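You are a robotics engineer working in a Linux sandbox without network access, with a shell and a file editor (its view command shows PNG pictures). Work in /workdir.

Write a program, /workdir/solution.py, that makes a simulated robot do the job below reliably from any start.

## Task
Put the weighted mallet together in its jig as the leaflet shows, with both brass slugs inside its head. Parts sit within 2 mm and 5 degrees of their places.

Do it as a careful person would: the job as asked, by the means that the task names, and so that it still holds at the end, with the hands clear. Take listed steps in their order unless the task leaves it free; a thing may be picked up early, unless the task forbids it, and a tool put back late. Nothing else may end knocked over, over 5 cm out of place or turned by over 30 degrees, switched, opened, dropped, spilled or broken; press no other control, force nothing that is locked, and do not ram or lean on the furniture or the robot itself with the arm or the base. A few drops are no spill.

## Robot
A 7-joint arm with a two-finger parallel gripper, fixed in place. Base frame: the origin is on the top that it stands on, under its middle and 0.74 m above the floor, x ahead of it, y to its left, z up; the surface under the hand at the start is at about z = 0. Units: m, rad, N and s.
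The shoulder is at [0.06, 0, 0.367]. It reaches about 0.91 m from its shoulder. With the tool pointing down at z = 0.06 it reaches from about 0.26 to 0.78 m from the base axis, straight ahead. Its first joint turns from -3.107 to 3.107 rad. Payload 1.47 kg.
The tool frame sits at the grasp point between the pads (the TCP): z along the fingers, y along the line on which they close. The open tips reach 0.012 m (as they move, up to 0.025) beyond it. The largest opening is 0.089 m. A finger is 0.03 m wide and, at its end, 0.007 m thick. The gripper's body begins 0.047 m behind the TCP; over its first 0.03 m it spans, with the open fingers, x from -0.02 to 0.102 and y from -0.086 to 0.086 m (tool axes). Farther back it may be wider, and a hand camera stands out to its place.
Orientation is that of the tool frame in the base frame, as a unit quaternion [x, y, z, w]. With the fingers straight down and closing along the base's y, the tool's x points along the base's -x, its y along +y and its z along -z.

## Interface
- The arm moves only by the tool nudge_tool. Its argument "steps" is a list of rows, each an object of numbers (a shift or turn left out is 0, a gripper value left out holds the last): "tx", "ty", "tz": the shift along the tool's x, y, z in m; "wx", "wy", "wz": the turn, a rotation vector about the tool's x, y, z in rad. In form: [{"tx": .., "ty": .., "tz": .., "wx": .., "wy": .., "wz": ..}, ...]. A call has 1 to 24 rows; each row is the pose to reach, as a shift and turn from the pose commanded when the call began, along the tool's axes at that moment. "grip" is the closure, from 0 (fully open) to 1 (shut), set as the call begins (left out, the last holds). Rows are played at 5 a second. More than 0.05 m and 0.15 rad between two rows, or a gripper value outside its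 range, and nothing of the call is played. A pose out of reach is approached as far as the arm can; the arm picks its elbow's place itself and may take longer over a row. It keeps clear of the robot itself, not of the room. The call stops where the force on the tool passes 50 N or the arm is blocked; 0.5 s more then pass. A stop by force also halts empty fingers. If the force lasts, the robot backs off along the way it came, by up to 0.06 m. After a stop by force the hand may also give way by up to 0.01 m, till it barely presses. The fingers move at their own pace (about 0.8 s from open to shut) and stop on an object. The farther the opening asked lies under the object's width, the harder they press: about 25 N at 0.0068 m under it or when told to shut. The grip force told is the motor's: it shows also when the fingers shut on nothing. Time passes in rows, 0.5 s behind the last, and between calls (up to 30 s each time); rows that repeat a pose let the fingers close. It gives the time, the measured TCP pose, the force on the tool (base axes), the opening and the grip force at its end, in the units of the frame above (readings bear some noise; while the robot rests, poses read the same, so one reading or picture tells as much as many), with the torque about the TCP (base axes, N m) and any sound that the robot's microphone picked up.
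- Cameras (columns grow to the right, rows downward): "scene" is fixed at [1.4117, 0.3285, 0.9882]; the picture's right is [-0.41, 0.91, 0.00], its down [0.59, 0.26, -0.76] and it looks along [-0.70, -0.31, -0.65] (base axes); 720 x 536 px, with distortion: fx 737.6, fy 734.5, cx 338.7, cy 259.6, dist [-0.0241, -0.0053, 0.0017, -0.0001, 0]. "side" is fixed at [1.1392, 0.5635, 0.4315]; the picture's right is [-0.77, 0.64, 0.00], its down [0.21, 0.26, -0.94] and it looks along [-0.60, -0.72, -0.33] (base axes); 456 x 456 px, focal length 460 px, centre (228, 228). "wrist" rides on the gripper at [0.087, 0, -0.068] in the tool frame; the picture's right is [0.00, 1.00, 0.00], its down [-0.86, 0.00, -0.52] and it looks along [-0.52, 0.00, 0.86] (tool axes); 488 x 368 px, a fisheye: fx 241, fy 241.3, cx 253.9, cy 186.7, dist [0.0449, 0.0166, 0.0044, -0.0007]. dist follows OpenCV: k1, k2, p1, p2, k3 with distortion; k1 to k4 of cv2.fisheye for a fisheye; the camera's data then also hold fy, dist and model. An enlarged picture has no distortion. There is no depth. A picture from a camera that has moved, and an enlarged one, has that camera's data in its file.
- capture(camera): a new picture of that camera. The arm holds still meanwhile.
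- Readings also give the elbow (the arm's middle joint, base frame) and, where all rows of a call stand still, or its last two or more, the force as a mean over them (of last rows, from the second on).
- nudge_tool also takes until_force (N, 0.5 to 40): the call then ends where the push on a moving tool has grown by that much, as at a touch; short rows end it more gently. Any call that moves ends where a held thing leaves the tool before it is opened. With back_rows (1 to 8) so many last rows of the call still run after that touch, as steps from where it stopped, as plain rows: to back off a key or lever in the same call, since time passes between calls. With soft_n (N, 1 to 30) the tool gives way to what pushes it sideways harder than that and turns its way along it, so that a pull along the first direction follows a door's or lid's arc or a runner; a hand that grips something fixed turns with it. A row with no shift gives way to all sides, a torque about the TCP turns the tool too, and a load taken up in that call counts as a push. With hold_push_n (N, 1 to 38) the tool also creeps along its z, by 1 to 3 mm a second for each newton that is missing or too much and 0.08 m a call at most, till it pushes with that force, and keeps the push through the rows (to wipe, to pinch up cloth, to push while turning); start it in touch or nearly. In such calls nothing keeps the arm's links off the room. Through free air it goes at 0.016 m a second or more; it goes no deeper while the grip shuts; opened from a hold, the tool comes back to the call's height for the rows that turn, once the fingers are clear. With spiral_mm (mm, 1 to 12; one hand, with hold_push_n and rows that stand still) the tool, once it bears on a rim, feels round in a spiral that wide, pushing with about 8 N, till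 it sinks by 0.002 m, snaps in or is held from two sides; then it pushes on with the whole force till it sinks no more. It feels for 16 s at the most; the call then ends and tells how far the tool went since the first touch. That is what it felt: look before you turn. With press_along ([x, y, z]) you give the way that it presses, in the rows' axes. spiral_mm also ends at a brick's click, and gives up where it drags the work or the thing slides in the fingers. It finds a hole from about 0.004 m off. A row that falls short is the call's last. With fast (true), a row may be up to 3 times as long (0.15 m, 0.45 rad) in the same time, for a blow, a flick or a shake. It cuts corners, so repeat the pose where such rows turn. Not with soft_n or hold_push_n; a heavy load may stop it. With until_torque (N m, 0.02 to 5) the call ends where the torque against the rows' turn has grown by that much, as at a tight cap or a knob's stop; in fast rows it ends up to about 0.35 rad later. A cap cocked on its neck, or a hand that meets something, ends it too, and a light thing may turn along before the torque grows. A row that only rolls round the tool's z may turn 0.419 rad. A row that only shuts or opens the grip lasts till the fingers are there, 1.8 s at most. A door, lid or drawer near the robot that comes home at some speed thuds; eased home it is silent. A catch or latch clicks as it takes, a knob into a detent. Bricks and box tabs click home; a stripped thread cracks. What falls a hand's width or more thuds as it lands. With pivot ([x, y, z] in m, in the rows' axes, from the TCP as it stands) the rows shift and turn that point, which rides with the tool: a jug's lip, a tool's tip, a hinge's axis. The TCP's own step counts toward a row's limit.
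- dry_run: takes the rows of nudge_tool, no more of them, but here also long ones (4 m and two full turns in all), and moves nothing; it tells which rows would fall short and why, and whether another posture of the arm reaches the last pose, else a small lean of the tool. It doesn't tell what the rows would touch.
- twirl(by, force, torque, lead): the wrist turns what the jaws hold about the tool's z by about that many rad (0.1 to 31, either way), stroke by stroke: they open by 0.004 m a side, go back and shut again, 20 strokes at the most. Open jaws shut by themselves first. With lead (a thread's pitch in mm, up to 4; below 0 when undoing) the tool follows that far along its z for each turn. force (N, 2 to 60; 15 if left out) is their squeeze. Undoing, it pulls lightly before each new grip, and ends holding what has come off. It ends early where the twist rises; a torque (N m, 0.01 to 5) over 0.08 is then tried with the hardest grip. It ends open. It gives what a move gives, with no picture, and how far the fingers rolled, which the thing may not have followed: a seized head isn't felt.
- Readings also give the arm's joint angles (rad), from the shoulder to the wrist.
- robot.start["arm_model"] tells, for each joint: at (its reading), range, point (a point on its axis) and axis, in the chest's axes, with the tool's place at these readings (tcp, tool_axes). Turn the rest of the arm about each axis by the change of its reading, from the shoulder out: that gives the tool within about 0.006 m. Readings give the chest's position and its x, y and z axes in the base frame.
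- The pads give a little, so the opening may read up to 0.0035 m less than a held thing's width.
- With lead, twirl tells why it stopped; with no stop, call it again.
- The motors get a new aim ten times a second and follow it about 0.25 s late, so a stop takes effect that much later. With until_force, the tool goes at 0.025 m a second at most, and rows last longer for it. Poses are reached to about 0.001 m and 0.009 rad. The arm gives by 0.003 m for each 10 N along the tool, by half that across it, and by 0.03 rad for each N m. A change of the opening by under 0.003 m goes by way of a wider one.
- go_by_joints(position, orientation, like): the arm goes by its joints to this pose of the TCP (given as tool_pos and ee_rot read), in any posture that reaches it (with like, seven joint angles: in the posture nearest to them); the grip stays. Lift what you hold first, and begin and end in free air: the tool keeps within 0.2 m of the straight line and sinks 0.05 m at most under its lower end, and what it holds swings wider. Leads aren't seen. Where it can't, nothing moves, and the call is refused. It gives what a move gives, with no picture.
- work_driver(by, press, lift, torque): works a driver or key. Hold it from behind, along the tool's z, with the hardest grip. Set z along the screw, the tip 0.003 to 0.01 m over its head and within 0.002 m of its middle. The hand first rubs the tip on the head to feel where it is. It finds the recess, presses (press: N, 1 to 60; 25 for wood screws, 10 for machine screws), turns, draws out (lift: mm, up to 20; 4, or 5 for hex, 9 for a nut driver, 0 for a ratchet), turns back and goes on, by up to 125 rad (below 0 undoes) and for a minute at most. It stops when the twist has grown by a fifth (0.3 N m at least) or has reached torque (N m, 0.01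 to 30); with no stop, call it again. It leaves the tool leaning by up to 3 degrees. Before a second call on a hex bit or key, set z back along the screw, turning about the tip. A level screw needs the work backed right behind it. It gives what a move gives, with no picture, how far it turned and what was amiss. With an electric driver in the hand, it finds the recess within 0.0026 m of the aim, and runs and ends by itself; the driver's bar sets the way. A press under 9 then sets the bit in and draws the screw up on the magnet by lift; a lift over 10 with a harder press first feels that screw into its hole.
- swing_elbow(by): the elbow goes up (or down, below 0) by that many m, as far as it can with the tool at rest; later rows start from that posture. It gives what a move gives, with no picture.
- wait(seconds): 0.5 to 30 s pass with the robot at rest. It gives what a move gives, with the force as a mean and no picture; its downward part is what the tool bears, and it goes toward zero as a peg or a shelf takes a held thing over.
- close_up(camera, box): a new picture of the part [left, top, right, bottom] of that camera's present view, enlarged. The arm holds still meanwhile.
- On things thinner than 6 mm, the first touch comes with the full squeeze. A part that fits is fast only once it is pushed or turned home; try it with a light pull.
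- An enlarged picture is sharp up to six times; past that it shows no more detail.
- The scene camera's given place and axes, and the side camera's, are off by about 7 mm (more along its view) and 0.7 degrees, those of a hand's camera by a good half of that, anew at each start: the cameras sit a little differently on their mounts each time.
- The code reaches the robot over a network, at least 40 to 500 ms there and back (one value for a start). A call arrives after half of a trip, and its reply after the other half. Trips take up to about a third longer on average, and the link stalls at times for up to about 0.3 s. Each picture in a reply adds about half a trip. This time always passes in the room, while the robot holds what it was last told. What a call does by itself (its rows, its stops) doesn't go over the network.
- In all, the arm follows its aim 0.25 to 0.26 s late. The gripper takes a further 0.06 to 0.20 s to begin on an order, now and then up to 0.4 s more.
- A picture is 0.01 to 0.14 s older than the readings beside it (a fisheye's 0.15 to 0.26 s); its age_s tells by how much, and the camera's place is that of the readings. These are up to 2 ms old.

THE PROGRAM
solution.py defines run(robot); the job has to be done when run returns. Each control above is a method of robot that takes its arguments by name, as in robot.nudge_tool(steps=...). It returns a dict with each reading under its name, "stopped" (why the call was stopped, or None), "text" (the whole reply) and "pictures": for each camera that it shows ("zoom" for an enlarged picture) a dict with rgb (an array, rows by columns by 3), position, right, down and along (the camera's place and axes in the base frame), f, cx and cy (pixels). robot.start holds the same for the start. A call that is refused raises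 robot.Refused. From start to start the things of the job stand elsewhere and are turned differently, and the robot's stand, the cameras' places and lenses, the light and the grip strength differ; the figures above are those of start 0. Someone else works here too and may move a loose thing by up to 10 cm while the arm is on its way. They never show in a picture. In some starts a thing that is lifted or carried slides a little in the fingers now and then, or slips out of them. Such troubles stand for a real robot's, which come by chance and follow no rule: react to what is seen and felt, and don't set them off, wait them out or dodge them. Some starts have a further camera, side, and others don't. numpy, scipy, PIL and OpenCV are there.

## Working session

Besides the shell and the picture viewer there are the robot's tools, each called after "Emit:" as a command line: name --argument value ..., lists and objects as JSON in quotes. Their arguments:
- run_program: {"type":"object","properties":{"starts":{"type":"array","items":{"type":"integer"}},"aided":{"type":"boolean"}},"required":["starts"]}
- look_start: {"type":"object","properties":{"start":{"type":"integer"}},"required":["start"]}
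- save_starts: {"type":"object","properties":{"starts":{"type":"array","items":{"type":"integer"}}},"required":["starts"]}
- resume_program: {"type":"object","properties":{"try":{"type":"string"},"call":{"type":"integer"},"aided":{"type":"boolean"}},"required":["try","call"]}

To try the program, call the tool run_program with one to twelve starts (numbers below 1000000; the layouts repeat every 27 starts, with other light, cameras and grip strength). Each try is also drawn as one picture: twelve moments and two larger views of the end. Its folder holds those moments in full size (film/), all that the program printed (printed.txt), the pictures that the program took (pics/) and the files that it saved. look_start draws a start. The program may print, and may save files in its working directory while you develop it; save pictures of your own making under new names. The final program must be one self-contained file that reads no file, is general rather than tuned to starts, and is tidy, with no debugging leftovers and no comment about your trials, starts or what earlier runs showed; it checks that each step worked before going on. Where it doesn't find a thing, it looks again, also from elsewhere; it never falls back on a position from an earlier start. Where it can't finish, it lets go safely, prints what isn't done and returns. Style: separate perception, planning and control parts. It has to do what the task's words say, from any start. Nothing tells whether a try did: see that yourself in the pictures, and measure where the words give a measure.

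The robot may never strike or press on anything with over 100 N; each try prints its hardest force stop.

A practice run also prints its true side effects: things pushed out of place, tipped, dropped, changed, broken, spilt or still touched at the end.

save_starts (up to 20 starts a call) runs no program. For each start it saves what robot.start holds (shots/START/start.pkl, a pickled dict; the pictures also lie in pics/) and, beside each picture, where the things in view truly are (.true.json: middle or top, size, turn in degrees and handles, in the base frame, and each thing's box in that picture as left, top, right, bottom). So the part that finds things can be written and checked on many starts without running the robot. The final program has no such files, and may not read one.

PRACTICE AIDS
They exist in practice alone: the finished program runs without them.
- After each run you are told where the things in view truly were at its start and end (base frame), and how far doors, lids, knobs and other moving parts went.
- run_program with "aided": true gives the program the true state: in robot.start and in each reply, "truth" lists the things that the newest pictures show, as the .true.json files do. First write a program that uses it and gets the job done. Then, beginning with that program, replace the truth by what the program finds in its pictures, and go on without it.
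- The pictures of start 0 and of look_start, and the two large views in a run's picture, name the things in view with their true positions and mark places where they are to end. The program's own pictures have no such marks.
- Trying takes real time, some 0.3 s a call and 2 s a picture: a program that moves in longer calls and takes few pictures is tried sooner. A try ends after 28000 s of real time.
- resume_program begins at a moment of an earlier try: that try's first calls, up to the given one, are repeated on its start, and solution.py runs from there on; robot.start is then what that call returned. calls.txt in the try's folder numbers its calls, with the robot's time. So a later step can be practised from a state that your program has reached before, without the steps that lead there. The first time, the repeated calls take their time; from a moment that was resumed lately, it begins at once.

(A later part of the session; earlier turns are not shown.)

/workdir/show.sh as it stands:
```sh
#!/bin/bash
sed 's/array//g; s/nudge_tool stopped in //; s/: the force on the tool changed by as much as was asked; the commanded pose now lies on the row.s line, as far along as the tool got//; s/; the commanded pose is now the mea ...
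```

```bash
cd /workdir && cat src/f_kinematics.py src/g_planning.py
```

```text
# =============================================================================
# Planning: the arm's kinematics and the room that it needs
# =============================================================================

TOOL_DOWN = np.diag([-1.0, 1.0, -1.0])
JOINT_WEIGHTS = np.array([0.6, 0.6, 0.4, 0.4, 0.2, 0.2, 0.1])      # about how far a radian moves the hand
JOINT_MARGIN = 0.2
CRUISE_MARGIN = 0.011


class Kinematics:
    """Works on many postures at once: joints are arrays of n by 7, poses of n by 4 by 4."""

    def __init__(self, start):
        model, chest = start['arm_model'], np.array(start['chest position'])
        self.known = np.array(model['at'])
        self.low, self.high = np.array(model['range']).T
        self.points, self.axes = np.array(model['point']) + chest, unit(model['axis'])
        self.skews = np.array([np.cross(np.eye(3), axis) for axis in self.axes])
        self.tool = pose_of(model['tcp'] + chest, Rotation.from_matrix(np.transpose(model['tool_axes'])).as_matrix())

    def forward(self, joints):
        """The tool's poses, and a point on each joint's axis with that axis."""
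        change = np.atleast_2d(joints) - self.known
        count = len(change)
        rotation, shift = np.tile(np.eye(3), (count, 1, 1)), np.zeros((count, 3))
        points, axes = np.empty((2, count, 7, 3))
        sines, versines = np.sin(change)[..., None, None], 1 - np.cos(change)[..., None, None]
        for k, skew in enumerate(self.skews):
            points[:, k], axes[:, k] = rotation @ self.points[k] + shift, rotation @ self.axes[k]
            rotation = rotation @ (np.eye(3) + sines[:, k] * skew + versines[:, k] * (skew @ skew))
            shift = points[:, k] - rotation @ self.points[k]
        tools = np.tile(np.eye(4), (count, 1, 1))
        tools[:, :3, :3], tools[:, :3, 3] = rotation @ self.tool[:3, :3], rotation @ self.tool[:3, 3] + shift
        return tools, points, axes

    def _jacobians(self, joints):
        tools, points, axes = self.forward(joints)
        return tools, np.concatenate([np.cross(axes, tools[:, None, :3, 3] - points), 0.3 * axes], 2).swapaxes(1, 2)

    def solve(self, goals, seeds, rounds=14, wrap=False):
        """Postures near the seeds for these poses of the tool, and which of them get there."""
        joints = np.array(seeds, float)
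        for _ in range(rounds):
            tools, jacobians = self._jacobians(joints)
            left = goals[..., :3, :3] @ tools[:, :3, :3].swapaxes(1, 2)
            axis = (left - left.swapaxes(1, 2))[:, [2, 0, 1], [1, 2, 0]] / 2
            angle = np.arctan2(np.linalg.norm(axis, axis=1), (np.trace(left, axis1=1, axis2=2) - 1) / 2)
            error = np.c_[goals[..., :3, 3] - tools[:, :3, 3], 0.3 * unit(axis) * angle[:, None]]
            damped = jacobians @ jacobians.swapaxes(1, 2) + 2e-4 * np.eye(6)
            step = (jacobians.swapaxes(1, 2) @ np.linalg.solve(damped, error[..., None]))[..., 0]
            joints += step * np.minimum(1, 0.5 / (np.abs(step).max(1, keepdims=True) + 1e-9))
            if wrap:
                joints[:, 6] = (joints[:, 6] + np.pi) % (2 * np.pi) - np.pi
            joints = np.clip(joints, self.low + JOINT_MARGIN, self.high - JOINT_MARGIN)
        return joints, np.linalg.norm(error, axis=1) < 0.0007

    def postures(self, goals):
        """Postures with the elbow up for each pose of the tool: the pose's number and the joints."""
        variants = np.array([(0, 0), (0.4, 0), (-0.4, 0), (0.9, -0.7), (-0.9, 0.7), (0, 1.6), (0, -1.6)])
        numbers = np.repeat(np.arange(len(goals)), 2 * len(variants))
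        swivel, forearm = np.tile(variants, (2 * len(goals), 1)).T
        wrist = goals[numbers, :3, 3] - 0.247 * goals[numbers, :3, 2] - SHOULDER
        far = np.clip((np.hypot(wrist[:, 0], wrist[:, 1]) - 0.3) / 0.4, 0, 1)
        seeds = np.column_stack([np.arctan2(wrist[:, 1], wrist[:, 0]) - 0.7 * swivel, 1.2 * far - 0.2, swivel,
                                 2.6 - 1.7 * far, forearm, np.full(len(far), 0.9), np.zeros(len(far))])
        across = self.forward(seeds)[0][:, :3, :2].swapaxes(1, 2) @ goals[numbers, :3, :1]
        roll = np.arctan2(across[:, 1, 0], across[:, 0, 0])
        other_end = np.tile(np.repeat([False, True], len(variants)), len(goals))
        seeds[:, 6] = np.where(other_end, -2.5 * np.sign(roll), roll)
        useful = ~other_end | (np.abs(roll) > 2)
        joints, reached = self.solve(goals[numbers[useful]], seeds[useful], rounds=24)
        return numbers[useful][reached], joints[reached]

    def strain(self, joints):
        """How awkward the postures are: near a joint's limit, near a dead point or twisted."""
        spare = np.minimum(joints - self.low, self.high - joints)
        weakest = np.linalg.svd(self._jacobians(joints)[1], compute_uv=False)[:, -1]
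        return (3 * np.maximum(0.45 - spare, 0).sum(1) + 15 * np.maximum(0.09 - weakest, 0)
                + 0.15 * np.abs(joints[:, [2, 4]]).sum(1))

    def link_balls(self, joints):
        """The tool's poses, and the centres and radii of balls that cover the arm."""
        tools, points, axes = self.forward(joints)
        shoulder, upper, elbow, wrist, flange = (points[:, k] for k in (1, 2, 3, 5, 6))
        knee, knuckle = wrist - 0.22 * axes[:, 4], flange - 0.097 * axes[:, 6]
        balls = [(shoulder + 0.7 * (upper - shoulder), 0.075), (upper, 0.08), (elbow, 0.085),
                 ((elbow + knee) / 2, 0.07), (knee, 0.06), (wrist + 0.67 * (knee - wrist), 0.06),
                 (wrist + 0.33 * (knee - wrist), 0.07), (wrist, 0.075), (knuckle, 0.06),
                 ((knuckle + flange) / 2, 0.055), (flange, 0.05)]
        return tools, np.stack([centre for centre, _ in balls], 1), np.array([radius for _, radius in balls])


def finger_balls(opening):
    """Rows of (x, y, z, radius) in the tool's frame that cover the fingers."""
    half, tip, share = opening / 2, tip_reach(opening), opening / FULL_OPENING
    knuckle = np.array([0, 0.047 + 0.025 * share, -0.045 - 0.022 * share])
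    root = np.array([0, half + 0.008, tip - 0.045])
    finger = balls_of(
        (grid(np.linspace(-0.0115, 0.0115, 5), [half + 0.0035], tip - np.linspace(0.0035, 0.0335, 4)), 0.0035),
        (grid((-PAD_HALF_WIDTH, PAD_HALF_WIDTH), (half, half + PAD_THICKNESS), [tip]), 0),
        (grid([0], [half + 0.007], tip - np.array([0.016, 0.026, 0.036])), 0.0075),
        (np.linspace(root, knuckle, 4), 0.014))
    return np.vstack([finger, finger * (1, -1, 1, 1)])


def balls_of(*groups):
    return np.vstack([np.c_[centres, np.full(len(centres), radius)] for centres, radius in groups])


BODY_BALLS = balls_of(
    (grid([0], (-0.035, -0.012, 0.012, 0.035), [-0.067]), 0.024), (grid([0], (-0.045, 0.045), [-0.08]), 0.023),
    (grid([0], (-0.016, 0.016), (-0.1, -0.135)), 0.042), (grid([-0.04], [0], (-0.095, -0.118)), 0.025),
    ([(0.086, 0, -0.07)], 0.027), ([(0.07, 0, -0.095), (0.05, 0, -0.117)], 0.017))


def hand_balls(opening):
    return np.vstack([finger_balls(opening), BODY_BALLS])


def part_balls(shape, pose):
    """Rows of (x, y, z, radius) that fill a part at this pose."""
    groups = []
    for box in shape.boxes_at(pose):
        half = box.half + box.rounding
        radius = half.min()
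        steps = [np.linspace(radius - h, h - radius, min(int(np.ceil(h / radius)), 6)) for h in half]
        groups.append((moved(box.pose, grid(*steps)), radius))
    return balls_of(*groups)


class Room:
    """Boxes that the robot has to keep clear of."""

    def __init__(self, boxes, cruise_level=0.0):
        self.boxes, self.cruise_floor = boxes, cruise_level - CRUISE_MARGIN
        self.bounds = np.array([(box.corners().min(0) - 0.02, box.corners().max(0) + 0.02) for box in boxes])

    @staticmethod
    def of(world, but=()):
        return Room([box.grown(0.002) for box in STAND] + [box.grown(0.001) for box in world.fixtures()]
                    + [box.grown(world.backdrop_doubt) for box in world.backdrop()]
                    + [box.widened(min(thing.doubt, 0.004)) for thing in world.things(but) for box in thing.boxes()],
                    world.cruise_level)

    def clearance(self, centres, radii, floor=0.0):
        """For each of n sets of m balls: how far, up to 0.02 m, it is from all boxes and from the floor."""
        room = np.minimum(centres[..., 2] - floor - radii, 0.02)
        radii = np.broadcast_to(radii, room.shape)
        lows, highs = (centres - radii[..., None]).min(0), (centres + radii[..., None]).max(0)
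        near = np.all((lows < self.bounds[:, 1:]) & (highs > self.bounds[:, :1]), axis=2)
        for k in np.flatnonzero(near.any(1)):
            some = near[k]
            room[:, some] = np.minimum(room[:, some], self.boxes[k].distance(centres[:, some]) - radii[:, some])
        return room.min(1)

    def for_hand(self, tools, balls, floor=0.0):
        centres = balls[:, :3] @ tools[:, :3, :3].swapaxes(1, 2) + tools[:, None, :3, 3]
        return self.clearance(centres, balls[:, 3], floor)

    def for_arm(self, kinematics, joints):
        return self.clearance(*kinematics.link_balls(joints)[1:], floor=0.005) - 0.003

    def for_cruise(self, kinematics, joints, balls):
        tools, centres, radii = kinematics.link_balls(joints)
        return np.minimum(self.for_hand(tools, balls, self.cruise_floor),
                          self.clearance(centres, radii, 0.015)) - CRUISE_MARGIN
# =============================================================================
# Planning: holds, ways in and out, routes and places to look from
# =============================================================================

GRASP_PLAY = 0.007      # between each finger and the part, before it is gripped
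RELEASE_PLAY = 0.004    # and after it is let go
GRIP_STATIONS = {CHEEK: (0, 0.018, -0.018, 0.035, -0.035), CORE: (0, 0.008, -0.008), DOWEL: (0, 0.016, -0.016),
                 SLUG: (0, 0.006, -0.006), HANDLE: (0, -0.01, 0.015, 0.03)}
POST_STATIONS = (0, 0.006, -0.006, 0.012, -0.012)
PAD_POINTS = grid(np.linspace(-PAD_HALF_WIDTH, PAD_HALF_WIDTH, 15), [0], np.linspace(-PAD_LENGTH, 0, 19))
SELF_MARGIN = 0.011     # the robot does not go nearer to its own stand than about this


@dataclass(eq=False)
class Hold:
    pose: np.ndarray        # of the tool, in the part's frame
    width: float
    cost: float = 0.0
    is_square: bool = True  # the pads lie flat on the part


@dataclass(eq=False)
class Access:
    """A way for the hand to come to a part at its berth, or to bring it there."""
    hold: Hold
    part: np.ndarray        # the part's pose, in the one of its like turns that the hold refers to
    path: np.ndarray        # the tool's poses: hovering, at the entry, at the berth
    joints: np.ndarray      # when hovering
    cost: float


def holds_of(shape, pose, leaning=False):
    """Holds for a part that rests in this pose, the best first; leaning adds some that are not square."""
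    upright = int(np.abs(pose[2, :3]).argmax())
    up = np.eye(3)[upright] * np.sign(pose[2, upright])
    is_post = shape.is_round and upright == 2
    axes = [k for k in range(3) if k != upright and shape.waist[k] < 0.07 and not (shape.is_round and k == 2)]
    sides = (1,) if sum(same[upright, upright] > 0.99 for same in shape.turns) > 1 else (1, -1)
    deepest = shape.waist[upright] - (0.0015 if shape.is_round else 0.0025)
    depths = {min(depth, deepest) for depth in ((0.0105, 0.021, 0.032) if is_post else (0.0105, 0.0215))}
    stances = [(tilt * DEG, 0) for tilt in range(-70, 71, 10)]
    if leaning and not shape.is_round:
        stances += itertools.product((0, -20 * DEG, 20 * DEG), np.array([15, -15, 22, -22]) * DEG)
    holds = [_hold(shape, up, np.eye(3)[axis] * side, *stance, depth, station)
             for axis, side, stance, depth, station in itertools.product(
                 axes[-1:] if is_post else axes, sides, stances, depths,
                 POST_STATIONS if is_post else GRIP_STATIONS[shape])]
    return sorted(filter(None, holds), key=lambda hold: hold.cost)


def _hold(shape, up, across, tilt, roll, depth, station):
    """The hold with the fingers closing along across, and their lowest corner so deep under the part's top."""
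    along = np.abs(np.cross(across, up))
    width, height, length = (abs(shape.waist @ axis) for axis in (across, up, along))
    rotation = np.column_stack([np.cross(across, -up), across, -up]) @ turn(Y * tilt) @ turn(X * roll)
    width = width * np.cos(roll) + 0.4 * height * abs(np.sin(roll))
    tip = tip_reach(width)
    pad = (PAD_POINTS + Z * tip) @ rotation.T
    level = height / 2 - depth - (pad @ up).min() + (width / 2 + GRASP_PLAY + 0.004) * abs(np.sin(roll))
    middle = pad[pad @ up + level < height / 2].mean(0)
    pose = pose_of(up * level + along * (station - middle @ along) - across * (middle @ across), rotation)
    steps = np.linspace(-0.5, 0.5, 29)
    face = (np.outer(steps * shape.size[2], Z) if shape.is_round else
            grid(steps[::2] * min(length, 0.14), steps[::2] * height) @ np.array([along, up]))
    x, _, z = moved(inverse(pose), face).T
    contact = face[(np.abs(x) < PAD_HALF_WIDTH - 0.0025) & (z < tip - 0.0025) & (z > tip - PAD_LENGTH)]
    extent = np.sqrt(12 * contact.var(0).sum()) if len(contact) > 2 else 0
    if extent < 0.005 or np.min([box.distance(moved(pose, BODY_BALLS[:, :3])) for box in shape.boxes] - BODY_BALLS[:, 3]) < 0:
        return None
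    cost = (0.6 * (tilt / (30 * DEG)) ** 2 + 0.008 / extent + 30 * abs(station) + 12 * abs(roll)
            + 0.3 * (depth > 0.03) + 1.0 * (depth < 0.011 and not shape.is_round))
    return Hold(pose, width, cost, not roll)


def between(poses, step=0.012):
    """Poses in small steps along straight lines through these, which are all turned alike."""
    return np.array([shifted(a, (b[:3, 3] - a[:3, 3]) * share) for a, b in zip(poses, poses[1:])
                     for share in np.linspace(0, 1, int(gap(a, b)[0] / step) + 2)])


class Planner:
    def __init__(self, kinematics, world):
        self.kinematics, self.world = kinematics, world
        self.stand = Room(STAND)
        self.barred = []        # poses of the tool that have proved to be out of reach
        self.random = np.random.default_rng(0)

    # ---- taking a part and putting it down

    def access(self, shape, berth, hold, room, play, near):
        """The best way for the hand to be at the berth with this hold, coming from the posture near; or None."""
        parts = berth.pose @ np.array(shape.turns)
        tools = parts @ hold.pose
        wrists = tools[:, :3, 3] - 0.247 * tools[:, :3, 2]
        possible = (tools[:, 2, 2] < -0.3) & (np.linalg.norm(wrists - SHOULDER, axis=1) < 0.73)
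        possible[possible] = [not self._is_barred(tool) for tool in tools[possible]]
        hand = np.vstack([finger_balls(hold.width), hand_balls(hold.width + 2 * play)])
        if possible.any():
            possible[possible] = room.for_hand(tools[possible], hand, 0.001) > 0
        if not possible.any():
            return None
        parts, tools = parts[possible], tools[possible]
        numbers, joints = self.kinematics.postures(tools)
        costs = (self.kinematics.strain(joints) + 0.5 * distance_of(near, joints)
                 + self._tightness(tools, hand, room)[numbers])
        loaded = np.vstack([hand_balls(hold.width + 2 * play), part_balls(shape, inverse(hold.pose))])
        paths, best = {}, None
        for k in np.argsort(costs):
            number = numbers[k]
            if best and costs[k] > best.cost - 0.2:
                break
            if number not in paths:
                paths[number] = self._way_out(tools[number], berth.rise, hand, loaded, room)
            hover = None if paths[number] is None else self._follow(paths[number], joints[k], loaded, room)
            if hover is not None:
                cost = (costs[k] + max(np.diff(self.kinematics.strain(np.array([joints[k], hover])))[0], 0)
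                        + self._tightness(between(paths[number]), hand, room).max()
                        - self._tightness(tools[[number]], hand, room)[0])
                if not best or cost < best.cost:
                    best = Access(hold, parts[number], paths[number], hover, cost)
        return best

    def _is_barred(self, tool):
        return any(np.all(np.array(gap(tool, pose)) < (0.006, 8 * DEG)) for pose in self.barred)

    def _tightness(self, tools, hand, room):
        """A cost for coming near to things, and a higher one for coming near to the robot's stand."""
        return (150 * np.maximum(0.004 - room.for_hand(tools, hand, -1), 0)
                + 800 * np.maximum(SELF_MARGIN - self.stand.for_hand(tools, hand, -1), 0))

    def _way_out(self, tool, rise, hand, loaded, room):
        """Hovering pose, entry and berth for the tool; from the entry it goes up or back along the fingers."""
        entry = shifted(tool, Z * rise)
        if room.for_hand(between([tool, entry], 0.005), hand).min() < 0:
            return None
        options = []
        for way in (Z, unit(Z - tool[:3, 2]), -tool[:3, 2]):
            line = np.tile(entry, (22, 1, 1))
            line[:, :3, 3] += np.outer(np.arange(22) * 0.008, way)
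            is_open = np.cumprod(room.for_hand(line, loaded) > 0).astype(bool)
            is_free = room.for_hand(line, loaded, room.cruise_floor) > CRUISE_MARGIN + 0.003
            if np.any(is_open & is_free):
                end = np.argmax(is_open & is_free)
                options.append((self._tightness(line[:end + 1], hand, room).max() + 0.02 * end, line[end]))
            if tool[2, 2] < -0.999:
                break
        return np.array([min(options, key=lambda option: option[0])[1], entry, tool]) if options else None

    def _follow(self, path, joints, loaded, room):
        """The posture at the hovering end of a path, given the one at its berth; None if the arm can't follow."""
        postures, reached = self.kinematics.solve(path, np.tile(joints, (len(path), 1)), rounds=9)
        works = (reached.all() and np.abs(postures - joints).max() < 0.9 and room.for_arm(self.kinematics, postures).min() > 0
                 and room.for_cruise(self.kinematics, postures[:1], loaded)[0] > 0)
        return postures[0] if works else None

    def move(self, thing, berth, leaning=False, but=()):
        """The best pair of accesses for taking a thing and putting it down at the berth, or None."""
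        room, source = Room.of(self.world, but=[thing, *but]), self.world.berth_of(thing)
        best, lowest = None, np.inf
        for hold in holds_of(thing.shape, thing.pose, leaning):
            if hold.cost > lowest - 1.5:
                break
            place = self.access(thing.shape, berth, hold, room, RELEASE_PLAY, facing(berth.pose))
            if place and hold.cost + place.cost < lowest:
                pick = self.access(thing.shape, source, hold, room, GRASP_PLAY, place.joints)
                if pick and hold.cost + pick.cost + place.cost < lowest:
                    best, lowest = (pick, place), hold.cost + pick.cost + place.cost
        return best

    def detour(self, thing, berth, is_bench):
        """For a part that can't go straight to the berth: a move to a free spot from which it can, and the spot."""
        for spot in itertools.islice(self.free_spots(thing, is_bench), 0, 90, 3):
            if self.move(Thing(thing.shape, spot.pose), berth, but=[thing]):
                plan = self.move(thing, spot, leaning=True)
                if plan:
                    return plan, spot
        return None, None

    def free_spots(self, thing, is_bench):
        """Berths on the bench, in easy reach and away from all else; the nearest first."""
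        room = Room.of(self.world, but=[thing])
        steps = np.arange(-0.6, 0.61, 0.04)
        places = grid(steps, steps) + SHOULDER[:2]
        places = places[np.abs(np.linalg.norm(places - SHOULDER[:2], axis=1) - 0.49) < 0.15]
        places = places[np.argsort(np.linalg.norm(places - thing.position[:2], axis=1))]
        rest = thing.shape.rests[thing.shape is DOWEL]
        level = -thing.shape.lowest(pose_of(rotation=rest))
        balls = part_balls(thing.shape, pose_of(rotation=rest)) + (0, 0, 0, 0.025)
        for x, y in places:
            for yaw in yaw_of(thing.pose) + np.array([0, 40, -40, 90, -90]) * DEG:
                frame = flat_pose(x, y, level, yaw)
                ground = moved(frame, balls[:, :3])[:, None] * (1, 1, 0) + circle(balls[0, 3] + 0.01, 0, 6)
                if room.for_hand(frame[None], balls, -1)[0] > 0 and is_bench(ground.reshape(-1, 3)):
                    yield Berth(frame @ pose_of(rotation=rest))

    # ---- getting about

    def route(self, start, goal, balls, but=()):
        """Postures from start to goal between which the joints can move evenly, or None."""
        room = Room.of(self.world, but)
        ends = np.array([start, goal])
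        leeway = np.minimum(room.for_cruise(self.kinematics, ends, balls), 0) - 0.002

        def is_clear(a, b):
            line = np.linspace(nodes[a], nodes[b], int(distance_of(nodes[a], nodes[b]) / 0.015) + 3)
            allowed = min([0] + [leeway[k] for k in (a, b) if k < 2])
            return room.for_cruise(self.kinematics, line, balls).min() >= allowed

        nodes = ends
        for scatter in (0, 0.15, 0.4, 0.8):
            extra = self._waypoints(start, goal, scatter)
            nodes = np.vstack([nodes, extra[room.for_cruise(self.kinematics, extra, balls) > 0.004]])
            lengths = distance_of(nodes[:, None], nodes) + 0.05
            checked = set()
            for _ in range(150):
                earlier = dijkstra(lengths, indices=0, return_predecessors=True)[1]
                if earlier[1] < 0:
                    break
                chain = [1]
                while chain[0]:
                    chain.insert(0, earlier[chain[0]])
                for edge in zip(chain, chain[1:]):
                    if edge not in checked and not is_clear(*edge):
                        lengths[edge] = lengths[edge[::-1]] = 0
                        break
                    checked.add(edge)
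                else:
                    return nodes[chain[1:]]
        return None

    def stages(self, start, route):
        """The route cut into stages on each of which the tool keeps near a straight line."""
        def cut(a, b):
            places = self.kinematics.forward(np.linspace(a, b, 9))[0][:, :3, 3]
            if np.abs(places - np.linspace(places[0], places[-1], 9)).max() < 0.04 and np.abs(b - a).max() < 2.5:
                return [b]
            return cut(a, (a + b) / 2) + cut((a + b) / 2, b)

        return np.array([stage for a, b in zip([start, *route], route) for stage in cut(a, b)])

    def _waypoints(self, start, goal, scatter):
        """Postures about the direct way, with the hand raised and drawn towards a middle reach."""
        shares, lifts, pulls = grid(np.linspace(0, 1, 5), (0.04, 0.1, 0.2, 0.32), (0, 0.5, 1)).T
        seeds = start + shares[:, None] * (goal - start) + scatter * self.random.normal(size=(len(shares), 7))
        tools = self.kinematics.forward(seeds)[0]
        outward = tools[:, :2, 3] - SHOULDER[:2]
        tools[:, :2, 3] += pulls[:, None] * (0.42 * unit(outward) - outward)
        tools[:, 2, 3] = np.maximum(tools[:, 2, 3], self.world.cruise_level + 0.01) + lifts
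        return self.kinematics.solve(tools, seeds, rounds=8)[0]

    def lookouts(self, points, heights, balls):
        """Poses of the tool and postures from which the hand's camera sees the points, unhindered."""
        point, tools = np.atleast_2d(points).mean(0), []
        for height, yaw, tilt in itertools.product(heights, np.arange(0, 360, 20) * DEG, (0, -20 * DEG, 20 * DEG)):
            camera = pose_of(rotation=turn(Z * yaw) @ TOOL_DOWN @ turn(Y * tilt)) @ CAMERA_MOUNT
            camera[:3, 3] = point + camera[:3, :3] @ unit((0, 0.15, 1)) * -1
            camera[:3, 3] = point + (camera[:3, 3] - point) * height / (camera[2, 3] - point[2])
            if not hidden(camera[:3, 3], np.atleast_2d(points), STAND + self.world.backdrop()).any():
                tools.append(camera @ inverse(CAMERA_MOUNT))
        if not tools:
            return []
        tools = np.array(tools)
        numbers, joints = self.kinematics.postures(tools)
        if not len(numbers):
            return []
        costs = self.kinematics.strain(joints) + 4 * (1 + tools[numbers, 2, 2])
        is_free = Room.of(self.world).for_cruise(self.kinematics, joints, balls) > 0.005
        return [Lookout(tools[k], posture, cost) for k, posture, cost in zip(numbers[is_free], joints[is_free], costs[is_free])]


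@dataclass
class Lookout:
    pose: np.ndarray
    joints: np.ndarray
    cost: float


def distance_of(a, b):
    """About how far the hand travels between two postures."""
    return np.linalg.norm((a - b) * JOINT_WEIGHTS, axis=-1)


def facing(pose):
    """A plain posture that is turned towards a place."""
    x, y, _ = pose[:3, 3] - SHOULDER
    return np.array([np.arctan2(y, x), 0.3, 0, 2.2, 0, 0.9, 0])
```

```bash
cd /workdir && ./show.sh 011_start5 200; ls runs/011_start5 | head; ls runs/011_start5/pics | wc -l; sed -n 70,100p runs/011_start5/calls.txt | cut -c1-200
```

```text
1 1s backdrop True sup 0.49 n 210 leaflet 36.9 301.2 12 e -1.5 -3.3 0. wall 0.518 9 cpu 2.3
5 7s sight True sup 0.95 n 247 -0. -2.8 4.9 0.4 -0.5 -0.3 jig 417. 226.3 -179.81 doubt 12.0
13 7s scan wrist cpu 2.9 +dowel0.208 0.416 e-4.3 1.1 -0. +dowel0.165 0.416 e-4.8 1.1 -0. +dowel0.123 0.416 e-4.9 1. -0. +dowel0.081 0.416 e-5.1 1. -0. +cheek0.531 0.367 e-3.3 2.4 -0. +cheek0.64 0.237 
18 18s sight True sup 0.88 n 272 -0.2 0.4 7. 1.5 2.7 1.9 jig 420.7 226.3 -179.87 doubt 2.0
19 18s scan wrist cpu 0.7 +slug0.121 0.307 e 0.5 0.1 -0.5
23 23s sight True sup 0.91 n 256 1.2 0.6 7. 2. 1. 3.7 jig 420.4 226.3 -180.00 doubt 1.7
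27 27s sight True sup 0.99 n 281 1. 0.1 7.4 0.6 1. 1.7 jig 420.4 226.4 -179.88 doubt 1.5
28 27s scan wrist cpu 0.3 +slug0.046 0.276 e 0.4 1.3 -0.5
28 27s backdrop True sup 0.92 n 339 leaflet 39.9 299.8 12 e None wall 0.435 0 cpu 3.8
32 35s sight True sup 0.91 n 294 2.6 -0. 7.5 0.4 -1.8 4. jig 420.3 226.2 179.95 doubt 1.1
36 40s sight True sup 0.98 n 254 2.3 -0.3 7.6 -0.2 -1.3 4.3 jig 420.2 226.2 179.95 doubt 0.9
40 45s sight True sup 0.93 n 295 2.3 -0.1 7.8 0.3 -1.4 4.7 jig 420.1 226. 179.93 doubt 0.7
46 55s measure True sup 0.98 n 430 e 0. 1.1 -0. 
52 66s take cheek True tilt 0 w 56.2 cost 0.3
56 69s held sup 0.91 n 493 0.6 -0.3 0.4 2.3 5.4 -4.1 e -0.2 1. -0.4
59 72s held sup 0.93 n 501 0.2 0.2 -0. 2.8 0.2 0.8 e -0.4 0.2 0.1
61 76s stop row 10 F -1.2 -0.4 1.0
61 76s release at -0.3 -0.4 20.1 F -1.2 -0.4 1. w 56.2
64 80s seated cheek sup 0.99 n 278 0.4 0.5 0.1 2.2 -0.1 0.2 e 0.4 1.5 0.1
69 85s measure True sup 1.00 n 75 e -0.1 0.2 0. 
75 95s take dowel True tilt 0 w 9.9 cost 0.2
78 98s held sup 0.94 n 69 0.1 -0.6 -0.6 5.1 5.2 0.5 e 0.3 0.8 1.2
80 100s held sup 0.99 n 99 -0.1 -0.1 0.2 -3.5 -0.5 0.2 e 0.7 0.2 0.5
82 104s stop row 14 F 0.0 0.4 0.2
82 104s release at -17.9 -39.1 40.6 F 0. 0.4 0.2 w 9.9
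85 108s seated dowel sup 1.00 n 79 -0.3 0.5 1. 1.5 -0.9 0. e 0.3 1. 1. 
90 113s measure True sup 1.00 n 75 e 0.1 0.6 0. 
96 124s take dowel True tilt 0 w 9.9 cost 0.2
99 127s held sup 0.99 n 93 -0.9 -0.8 -0. 2.7 14.2 0.2 e -0.5 0.7 -0.4
101 128s held sup 1.00 n 65 0.5 0.4 -0.3 1.4 -2.8 -0. e -0. 0.4 0.4
103 133s release at 17.8 -38.6 40.2 F -1.3 -0.9 5.2 w 9.9
106 137s seated dowel sup 1.00 n 79 0.7 -0.2 0.4 -1.4 1.4 0. e 0.4 0.4 0.4
111 142s measure True sup 1.00 n 77 e -0.1 0.4 0. 
117 153s take dowel True tilt 0 w 10.2 cost 0.3
120 157s held sup 0.97 n 100 -0.5 -0.6 0.1 1.9 13.8 0.6 e -0.9 0.8 0.1
122 160s held sup 0.98 n 103 -0.1 -0. -0.2 -0.8 1.4 0.3 e -0.3 0.6 -0. 
124 163s stop row 7 F 0.1 0.2 0.5
125 164s !! front left dowel: the dowel did not go in
129 167s held sup 0.97 n 69 -0. 0.4 0. -1.2 -27.5 0.9 e -0.3 0.4 0.1
131 169s held sup 0.99 n 104 -0.1 -0.4 0. -0.5 6.1 0.6 e -0.9 -0.1 -0.2
133 172s stop row 7 F 0.4 -1.4 0.5
134 173s !! front left dowel: the dowel did not go in
138 177s held sup 0.99 n 96 -0.6 -0.1 0.4 0.6 -20.7 0.6 e -0.5 0.3 -0.4
140 179s held sup 0.97 n 72 0.8 0.6 -1.1 0.7 -8.1 0.6 e 0.1 0.4 -0. 
142 183s stop row 13 F -0.8 -1.1 0.0
142 183s release at -18.5 38.4 40.4 F -0.8 -1.1 0. w 10.2
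145 186s seated dowel sup 1.00 n 77 -0.2 0.5 0.6 1.2 1.3 0. e 0.4 1. 0.6
151 192s measure True sup 1.00 n 75 e 0.2 0.7 0. 
157 202s take dowel True tilt 0 w 10.2 cost 0.3
160 206s held sup 0.97 n 99 -2. -0.7 0.5 2.4 18.9 0.3 e -0.4 -0.1 -0.8
162 209s held sup 0.95 n 73 0.2 0.3 -0.8 0.3 -7.5 0.3 e 0.1 -0.1 0.3
164 213s stop row 13 F -0.4 -0.8 0.7
164 213s release at 19.3 38.5 40.3 F -0.4 -0.8 0.7 w 10.2
167 216s seated dowel sup 0.99 n 80 -0.5 0.4 0.7 3.4 -4.4 -0. e 0. 1. 0.7
173 224s measure True sup 1.00 n 363 e -0.1 0.7 -0. 
179 234s take core True tilt 10 w 56.0 cost 0.8
183 241s held sup 0.88 n 310 1.6 -0.1 0.1 -3.5 10.6 2. e -0.5 0.8 -0.3
185 242s held sup 0.87 n 318 -0.4 -0. -0.4 0.2 0.2 -0.8 e 0.2 -0.1 0.3
188 250s stop row 2 F 0.3 -0.5 1.0
188 250s release at -0. -38.5 40.5 F 0.3 -0.5 1. w 56.0
191 253s seated core sup 0.97 n 266 0.7 0.2 -0.5 -0.5 -2.1 10.5 e 0.8 0.7 -0.5
197 260s measure True sup 1.00 n 392 e -0.2 0.6 0. 
203 272s take core True tilt 0 w 48.0 cost 0.8
206 275s held sup 0.94 n 357 0.5 -0.5 -0.2 7.9 -2.2 7.2 e -0.7 0.7 -0.1
208 277s held sup 0.93 n 366 -0.1 -0.2 0.2 1.5 1.7 -0.9 e -1. 1. 0.3
211 284s release at -0.5 37.9 39.8 F -0.7 -0.8 4.9 w 48.0
214 288s seated core sup 0.95 n 298 0.9 0.5 -0.2 1.5 2.3 -3.6 e -0. 1.1 -0.2
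220 293s measure True sup 0.57 n 103 e 0. 0.5 -0.5
226 304s take slug True tilt 0 w 17.9 cost 0.8
229 306s held sup 0.59 n 120 -0.1 -0.4 -1.2 -16. 65.1 2.9 e -0.2 0.8 0.3
231 308s held sup 0.60 n 105 0. -0.1 0.4 -0.3 24.3 0.9 e 0.5 0.1 0.8
233 312s release at -0.6 -39.3 53.7 F -1.1 0. 1.3 w 17.9
236 315s seated slug sup 0.60 n 105 0. 0. 0. 0. 0. 0. e 0.1 0.5 -0.5
242 322s measure False sup 0.46 n 109 e -0.3 1.3 -0.5
242 322s take slug False tilt 10 w 31.9 cost 0.6
244 322s scan wrist cpu 0.5 +slug0.046 0.275 e-0.2 0.1 -0.5 -slug
249 327s measure False sup 0.44 n 109 e -0.2 0.1 -0.5
249 327s take slug False tilt 10 w 31.9 cost 0.7
251 327s scan wrist cpu 0.5 +slug0.046 0.275 e 0. 0.2 -0.5 -slug
256 332s measure False sup 0.43 n 109 e 0. 0.2 -0.5
256 332s take slug False tilt 10 w 31.9 cost 0.7
258 332s scan wrist cpu 0.5 +slug0.046 0.275 e 0. 0.2 -0.5 -slug
263 337s measure False sup 0.45 n 109 e 0. 0.2 -0.5
263 337s take slug False tilt 10 w 31.9 cost 0.7
265 337s scan wrist cpu 0.5 +slug0.046 0.275 e 0. 0.2 -0.5 -slug
270 342s measure False sup 0.42 n 109 e 0. 0.2 -0.5
270 342s take slug False tilt 10 w 31.9 cost 0.7
272 342s scan wrist cpu 0.5 +slug0.046 0.275 e 0. 0.2 -0.5 -slug
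277 347s measure False sup 0.46 n 109 e 0. 0.2 -0.5
277 347s take slug False tilt 10 w 31.9 cost 0.7
279 347s scan wrist cpu 0.5 +slug0.046 0.275 e 0. 0.2 -0.5 -slug
284 352s measure False sup 0.41 n 109 e 0. 0.2 -0.5
284 352s take slug False tilt 10 w 31.9 cost 0.7
286 352s scan wrist cpu 0.4 +slug0.046 0.275 e 0. 0.2 -0.5 -slug
291 357s measure False sup 0.42 n 109 e 0. 0.2 -0.5
291 357s take slug False tilt 10 w 31.9 cost 0.7
291 357s !! left slug: the slug could not be taken
294 359s scan wrist cpu 0.5 +slug0.046 0.276 e-0.2 0.6 -0.5 -slug
299 363s measure False sup 0.46 n 109 e -0.2 0.6 -0.5
299 363s take slug False tilt 10 w 31.9 cost 0.6
301 363s scan wrist cpu 0.5 +slug0.046 0.275 e-0.2 0.3 -0.5 -slug
306 368s measure False sup 0.44 n 109 e -0.2 0.3 -0.5
306 368s take slug False tilt 10 w 31.9 cost 0.7
308 368s scan wrist cpu 0.5 +slug0.046 0.275 e-0.2 0.3 -0.5 -slug
313 373s measure False sup 0.44 n 109 e -0.2 0.3 -0.5
313 373s take slug False tilt 10 w 31.9 cost 0.7
315 373s scan wrist cpu 0.5 +slug0.046 0.275 e-0.1 0.3 -0.5 -slug
320 378s measure False sup 0.43 n 109 e -0.1 0.3 -0.5
320 378s take slug False tilt 10 w 31.9 cost 0.7
322 378s scan wrist cpu 0.5 +slug0.046 0.275 e-0.1 0.3 -0.5 -slug
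327 384s measure False sup 0.43 n 109 e -0.1 0.3 -0.5
327 384s take slug False tilt 10 w 31.9 cost 0.7
329 384s scan wrist cpu 0.6 +slug0.046 0.275 e-0.1 0.3 -0.5 -slug
334 389s measure False sup 0.44 n 109 e -0.1 0.3 -0.5
334 389s take slug False tilt 10 w 31.9 cost 0.7
336 389s scan wrist cpu 0.5 +slug0.046 0.275 e-0.1 0.4 -0.5 -slug
341 394s measure False sup 0.42 n 109 e -0.1 0.4 -0.5
341 394s take slug False tilt 10 w 31.9 cost 0.7
343 394s scan wrist cpu 0.5 +slug0.046 0.275 e-0.1 0.3 -0.5 -slug
348 399s measure False sup 0.44 n 109 e -0.1 0.3 -0.5
348 399s take slug False tilt 10 w 31.9 cost 0.7
348 399s !! left slug: the slug could not be taken
351 401s scan wrist cpu 0.5 +slug0.046 0.276 e-0.3 0.6 -0.5 -slug
356 405s measure False sup 0.45 n 109 e -0.3 0.6 -0.5
356 405s take slug False tilt 10 w 31.9 cost 0.7
358 405s scan wrist cpu 0.6 +slug0.046 0.275 e-0.1 0.1 -0.5 -slug
363 411s measure False sup 0.48 n 109 e -0.1 0.1 -0.5
363 411s take slug False tilt 10 w 31.9 cost 0.7
365 411s scan wrist cpu 0.6 +slug0.046 0.275 e-0.1 0.1 -0.5 -slug
370 416s measure False sup 0.48 n 109 e -0.1 0.1 -0.5
370 416s take slug False tilt 10 w 31.9 cost 0.7
372 416s scan wrist cpu 0.5 +slug0.046 0.275 e-0.1 0.1 -0.5 -slug
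377 421s measure False sup 0.46 n 109 e -0.1 0.1 -0.5
377 421s take slug False tilt 10 w 31.9 cost 0.7
379 421s scan wrist cpu 0.6 +slug0.046 0.275 e-0.1 0.1 -0.5 -slug
384 426s measure False sup 0.47 n 109 e -0.1 0.1 -0.5
384 426s take slug False tilt 10 w 31.9 cost 0.7
386 426s scan wrist cpu 0.5 +slug0.046 0.275 e-0.1 0.1 -0.5 -slug
391 432s measure False sup 0.49 n 109 e -0.1 0.1 -0.5
391 432s take slug False tilt 10 w 31.9 cost 0.7
393 432s scan wrist cpu 0.5 +slug0.046 0.275 e-0.1 0.1 -0.5 -slug
398 437s measure False sup 0.47 n 109 e -0.1 0.1 -0.5
398 437s take slug False tilt 10 w 31.9 cost 0.7
400 437s scan wrist cpu 0.5 +slug0.046 0.275 e-0. 0.1 -0.5 -slug
405 442s measure False sup 0.47 n 109 e -0. 0.1 -0.5
405 442s take slug False tilt 10 w 31.9 cost 0.7
405 442s !! left slug: the slug could not be taken
408 444s scan wrist cpu 0.5 +slug0.046 0.275 e-0.1 0.4 -0.5 -slug
413 448s measure False sup 0.43 n 109 e -0.1 0.4 -0.5
413 448s take slug False tilt 10 w 31.9 cost 0.7
415 448s scan wrist cpu 0.5 +slug0.046 0.275 e-0.3 0.3 -0.5 -slug
420 453s measure False sup 0.45 n 110 e -0.3 0.3 -0.5
420 453s take slug False tilt 10 w 31.9 cost 0.7
422 453s scan wrist cpu 0.5 +slug0.046 0.275 e-0.3 0.3 -0.5 -slug
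427 458s measure False sup 0.45 n 110 e -0.3 0.3 -0.5
427 458s take slug False tilt 10 w 31.9 cost 0.7
429 458s scan wrist cpu 0.5 +slug0.046 0.275 e-0.3 0.2 -0.5 -slug
434 463s measure False sup 0.47 n 110 e -0.3 0.2 -0.5
434 463s take slug False tilt 10 w 31.9 cost 0.7
436 463s scan wrist cpu 0.4 +slug0.046 0.275 e-0.3 0.3 -0.5 -slug
441 468s measure False sup 0.46 n 110 e -0.3 0.3 -0.5
441 468s take slug False tilt 10 w 31.9 cost 0.7
443 468s scan wrist cpu 0.5 +slug0.046 0.275 e-0.3 0.2 -0.5 -slug
448 473s measure False sup 0.45 n 110 e -0.3 0.2 -0.5
448 473s take slug False tilt 10 w 31.9 cost 0.7
450 473s scan wrist cpu 0.5 +slug0.046 0.275 e-0.3 0.3 -0.5 -slug
455 478s measure False sup 0.45 n 110 e -0.3 0.3 -0.5
455 478s take slug False tilt 10 w 31.9 cost 0.7
457 478s scan wrist cpu 0.5 +slug0.046 0.275 e-0.3 0.3 -0.5 -slug
462 483s measure False sup 0.47 n 110 e -0.3 0.3 -0.5
462 483s take slug False tilt 10 w 31.9 cost 0.7
462 483s !! left slug: the slug could not be taken
465 485s scan wrist cpu 0.5 +slug0.046 0.276 e-0.2 0.7 -0.5 -slug
470 490s measure False sup 0.47 n 109 e -0.2 0.7 -0.5
470 490s take slug False tilt 10 w 31.9 cost 0.6
472 490s scan wrist cpu 0.5 +slug0.045 0.275 e-0.5 0.4 -0.5 -slug
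477 495s measure False sup 0.46 n 109 e -0.5 0.4 -0.5
477 495s take slug False tilt 10 w 31.9 cost 0.7
479 495s scan wrist cpu 0.5 +slug0.046 0.275 e-0.5 0.3 -0.5 -slug
484 500s measure False sup 0.45 n 109 e -0.5 0.3 -0.5
484 500s take slug False tilt 10 w 31.9 cost 0.7
486 500s scan wrist cpu 0.6 +slug0.046 0.275 e-0.5 0.3 -0.5 -slug
491 505s measure False sup 0.45 n 109 e -0.5 0.3 -0.5
491 505s take slug False tilt 10 w 31.9 cost 0.7
493 505s scan wrist cpu 0.5 +slug0.046 0.275 e-0.5 0.3 -0.5 -slug
498 510s measure False sup 0.44 n 109 e -0.5 0.3 -0.5
498 510s take slug False tilt 10 w 31.9 cost 0.7
500 510s scan wrist cpu 0.5 +slug0.046 0.275 e-0.5 0.3 -0.5 -slug
505 516s measure False sup 0.42 n 109 e -0.5 0.3 -0.5
505 516s take slug False tilt 10 w 31.9 cost 0.7
507 516s scan wrist cpu 0.6 +slug0.046 0.275 e-0.5 0.3 -0.5 -slug
512 521s measure False sup 0.44 n 109 e -0.5 0.3 -0.5
512 521s take slug False tilt 10 w 31.9 cost 0.7
514 521s scan wrist cpu 0.5 +slug0.046 0.275 e-0.5 0.3 -0.5 -slug
519 526s measure False sup 0.42 n 109 e -0.5 0.3 -0.5
519 526s take slug False tilt 10 w 31.9 cost 0.7
519 526s !! left slug: the slug could not be taken
522 528s scan wrist cpu 0.5 +slug0.046 0.275 e-0.3 0.1 -0.5 -slug
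527 532s measure False sup 0.48 n 109 e -0.3 0.1 -0.5
527 532s take slug False tilt 10 w 31.9 cost 0.7
529 532s scan wrist cpu 0.6 +slug0.046 0.275 e-0.2 0.1 -0.5 -slug
534 538s measure False sup 0.46 n 109 e -0.2 0.1 -0.5
534 538s take slug False tilt 10 w 31.9 cost 0.7
536 538s scan wrist cpu 0.5 +slug0.046 0.276 e-0.3 0.5 -0.5 -slug
541 543s measure False sup 0.45 n 109 e -0.3 0.5 -0.5
541 543s take slug False tilt 10 w 31.9 cost 0.7
543 543s scan wrist cpu 0.5 +slug0.046 0.276 e-0.3 0.5 -0.5 -slug
548 548s measure False sup 0.45 n 109 e -0.3 0.5 -0.5
548 548s take slug False tilt 10 w 31.9 cost 0.7
550 548s scan wrist cpu 0.5 +slug0.046 0.276 e-0.3 0.5 -0.5 -slug
555 554s measure False sup 0.45 n 109 e -0.3 0.5 -0.5
555 554s take slug False tilt 10 w 31.9 cost 0.7
557 554s scan wrist cpu 0.5 +slug0.046 0.276 e-0.3 0.5 -0.5 -slug
562 559s measure False sup 0.44 n 109 e -0.3 0.5 -0.5
562 559s take slug False tilt 10 w 31.9 cost 0.7
564 559s scan wrist cpu 0.5 +slug0.046 0.276 e-0.3 0.5 -0.5 -slug
569 564s measure False sup 0.44 n 109 e -0.3 0.5 -0.5
569 564s take slug False tilt 10 w 31.9 cost 0.7
571 564s scan wrist cpu 0.5 +slug0.046 0.276 e-0.3 0.5 -0.5 -slug
576 569s measure False sup 0.45 n 109 e -0.3 0.5 -0.5
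576 569s take slug False tilt 10 w 31.9 cost 0.7
576 569s !! left slug: the slug could not be taken
579 571s scan wrist cpu 0.4 +slug0.046 0.275 e-0.1 0.4 -0.5 -slug
584 575s measure False sup 0.46 n 109 e -0.1 0.4 -0.5
584 575s take slug False tilt 10 w 31.9 cost 0.7
586 575s scan wrist cpu 0.4 +slug0.046 0.275 e-0.2 0.3 -0.5 -slug
591 580s measure False sup 0.48 n 109 e -0.2 0.3 -0.5
591 580s take slug False tilt 10 w 31.9 cost 0.7
593 580s scan wrist cpu 0.5 +slug0.046 0.275 e-0.2 0.4 -0.5 -slug
598 585s measure False sup 0.48 n 109 e -0.2 0.4 -0.5
598 585s take slug False tilt 10 w 31.9 cost 0.7
600 585s scan wrist cpu 0.5 +slug0.046 0.275 e-0.2 0.4 -0.5 -slug
605 590s measure False sup 0.47 n 109 e -0.2 0.4 -0.5
605 590s take slug False tilt 10 w 31.9 cost 0.7
607 590s scan wrist cpu 0.6 +slug0.046 0.275 e-0.2 0.4 -0.5 -slug
612 596s measure False sup 0.46 n 109 e -0.2 0.4 -0.5
612 596s take slug False tilt 10 w 31.9 cost 0.7
614 596s scan wrist cpu 0.5 +slug0.046 0.275 e-0.2 0.4 -0.5 -slug
619 601s measure False sup 0.49 n 109 e -0.2 0.4 -0.5
619 601s take slug False tilt 10 w 31.9 cost 0.7
621 601s scan wrist cpu 0.5 +slug0.046 0.275 e-0.2 0.4 -0.5 -slug
626 606s measure False sup 0.47 n 109 e -0.2 0.4 -0.5
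626 606s take slug False tilt 10 w 31.9 cost 0.7
628 606s scan wrist cpu 0.5 +slug0.046 0.275 e-0.2 0.3 -0.5 -slug
633 611s measure False sup 0.45 n 109 e -0.2 0.3 -0.5
633 611s take slug False tilt 10 w 31.9 cost 0.7
633 611s !! left slug: the slug could not be taken
636 613s scan wrist cpu 0.4 +slug0.046 0.276 e-0.4 0.6 -0.5 -slug
641 617s measure False sup 0.45 n 109 e -0.4 0.6 -0.5
641 617s take slug False tilt 10 w 31.9 cost 0.6
643 617s scan wrist cpu 0.5 +slug0.046 0.275 e-0.2 0.2 -0.5 -slug
648 622s measure False sup 0.49 n 110 e -0.2 0.2 -0.5
648 622s take slug False tilt 10 w 31.9 cost 0.7
650 622s scan wrist cpu 0.6 +slug0.046 0.275 e-0.2 0.2 -0.5 -slug
655 628s measure False sup 0.48 n 110 e -0.2 0.2 -0.5
655 628s take slug False tilt 10 w 31.9 cost 0.7
657 628s scan wrist cpu 0.5 +slug0.046 0.275 e-0.2 0.2 -0.5 -slug
662 633s measure False sup 0.48 n 110 e -0.2 0.2 -0.5
662 633s take slug False tilt 10 w 31.9 cost 0.7
664 633s scan wrist cpu 0.4 +slug0.046 0.275 e-0.2 0.2 -0.5 -slug
669 638s measure False sup 0.47 n 110 e -0.2 0.2 -0.5
669 638s take slug False tilt 10 w 31.9 cost 0.7
671 638s scan wrist cpu 0.4 +slug0.046 0.275 e-0.2 0.2 -0.5 -slug
676 643s measure True sup 0.49 n 110 e -0.3 0.3 -0.5
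682 653s take slug True tilt 10 w 17.4 cost 0.7
686 658s held sup 0.70 n 115 1. -0.8 -1.9 -24.7 -16.2 5.1 e 1.5 0.6 1.6
688 659s held sup 0.60 n 85 -0.6 0.3 0.5 -10. 59.2 2.6 e 1.4 0.8 1.2
690 663s release at -1. 38.6 53.5 F -0.6 -0.5 2.1 w 17.4
693 667s seated slug sup 0.60 n 85 None
698 671s measure True sup 0.99 n 268 e -0.5 1.2 -0. 
704 682s take handle True tilt 0 w 27.9 cost 0.4
709 686s held sup 0.94 n 227 -0.2 -1.1 0.1 -1.7 -0.9 3. e -0.5 1. -0.3
712 687s held sup 0.97 n 230 0.2 0.1 0.1 -0.9 -0.1 0.7 e -0.6 0.6 0. 
714 691s stop row 11 F -1.1 0.3 0.2
715 692s !! handle: the handle did not go in
720 696s held sup 0.97 n 243 -1. -0.2 -1.4 2.4 110. -2. e -1.1 1.2 0.3
723 698s held sup 0.97 n 244 -0.2 0.5 0.1 0.8 -0.1 -0.5 e -1.1 1.4 0.1
725 703s stop row 18 F 1.0 -0.2 1.3
725 703s release at 102.2 -0.4 39.9 F 1. -0.2 1.3 w 27.9
729 707s seated handle sup 0.98 n 265 -1.4 0.2 -2. -8.6 6.3 -1.1 e -2.6 0.3 -2. 
734 712s measure True sup 0.98 n 429 e -0.1 0.7 -0. 
740 723s take cheek True tilt 0 w 55.9 cost 0.3
744 726s held sup 0.89 n 491 -0.2 -0.3 0.4 -2.8 0.2 1.9 e 0. 1.1 -0.1
747 728s held sup 0.95 n 482 0. 0.2 -0.3 -0.1 1.8 -0.4 e 0.4 0.9 -0.1
749 732s release at -0.4 -0.3 60. F 0.8 -0.1 1.8 w 55.9
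752 735s seated cheek sup 0.83 n 224 0.3 0.3 -0. 3.7 -0.1 2.1 e 0.3 0.3 -0. 
753 737s end real 951 cpu 139
calls.txt
dbg.txt
film
film.png
log.pkl
pics
printed.txt
solution.py
682
70 85.7 s dry_run
71 86.7 s nudge_tool
72 89.7 s nudge_tool
73 91.5 s nudge_tool
74 92.7 s nudge_tool
75 95.3 s nudge_tool
76 96.9 s go_by_joints
77 98.0 s wait
78 98.1 s close_up
79 99.9 s nudge_tool
80 100.0 s close_up
81 101.1 s nudge_tool
82 104.5 s nudge_tool
83 106.0 s nudge_tool
84 108.0 s nudge_tool
85 108.1 s close_up
86 109.4 s nudge_tool
87 111.7 s go_by_joints
88 112.8 s wait
89 112.8 s capture
90 113.1 s close_up
91 113.4 s dry_run
92 114.4 s nudge_tool
93 117.5 s nudge_tool
94 119.5 s nudge_tool
95 120.7 s nudge_tool
96 124.0 s nudge_tool
97 125.6 s go_by_joints
98 126.7 s wait
99 126.7 s close_up
100 128.4 s nudge_tool
```

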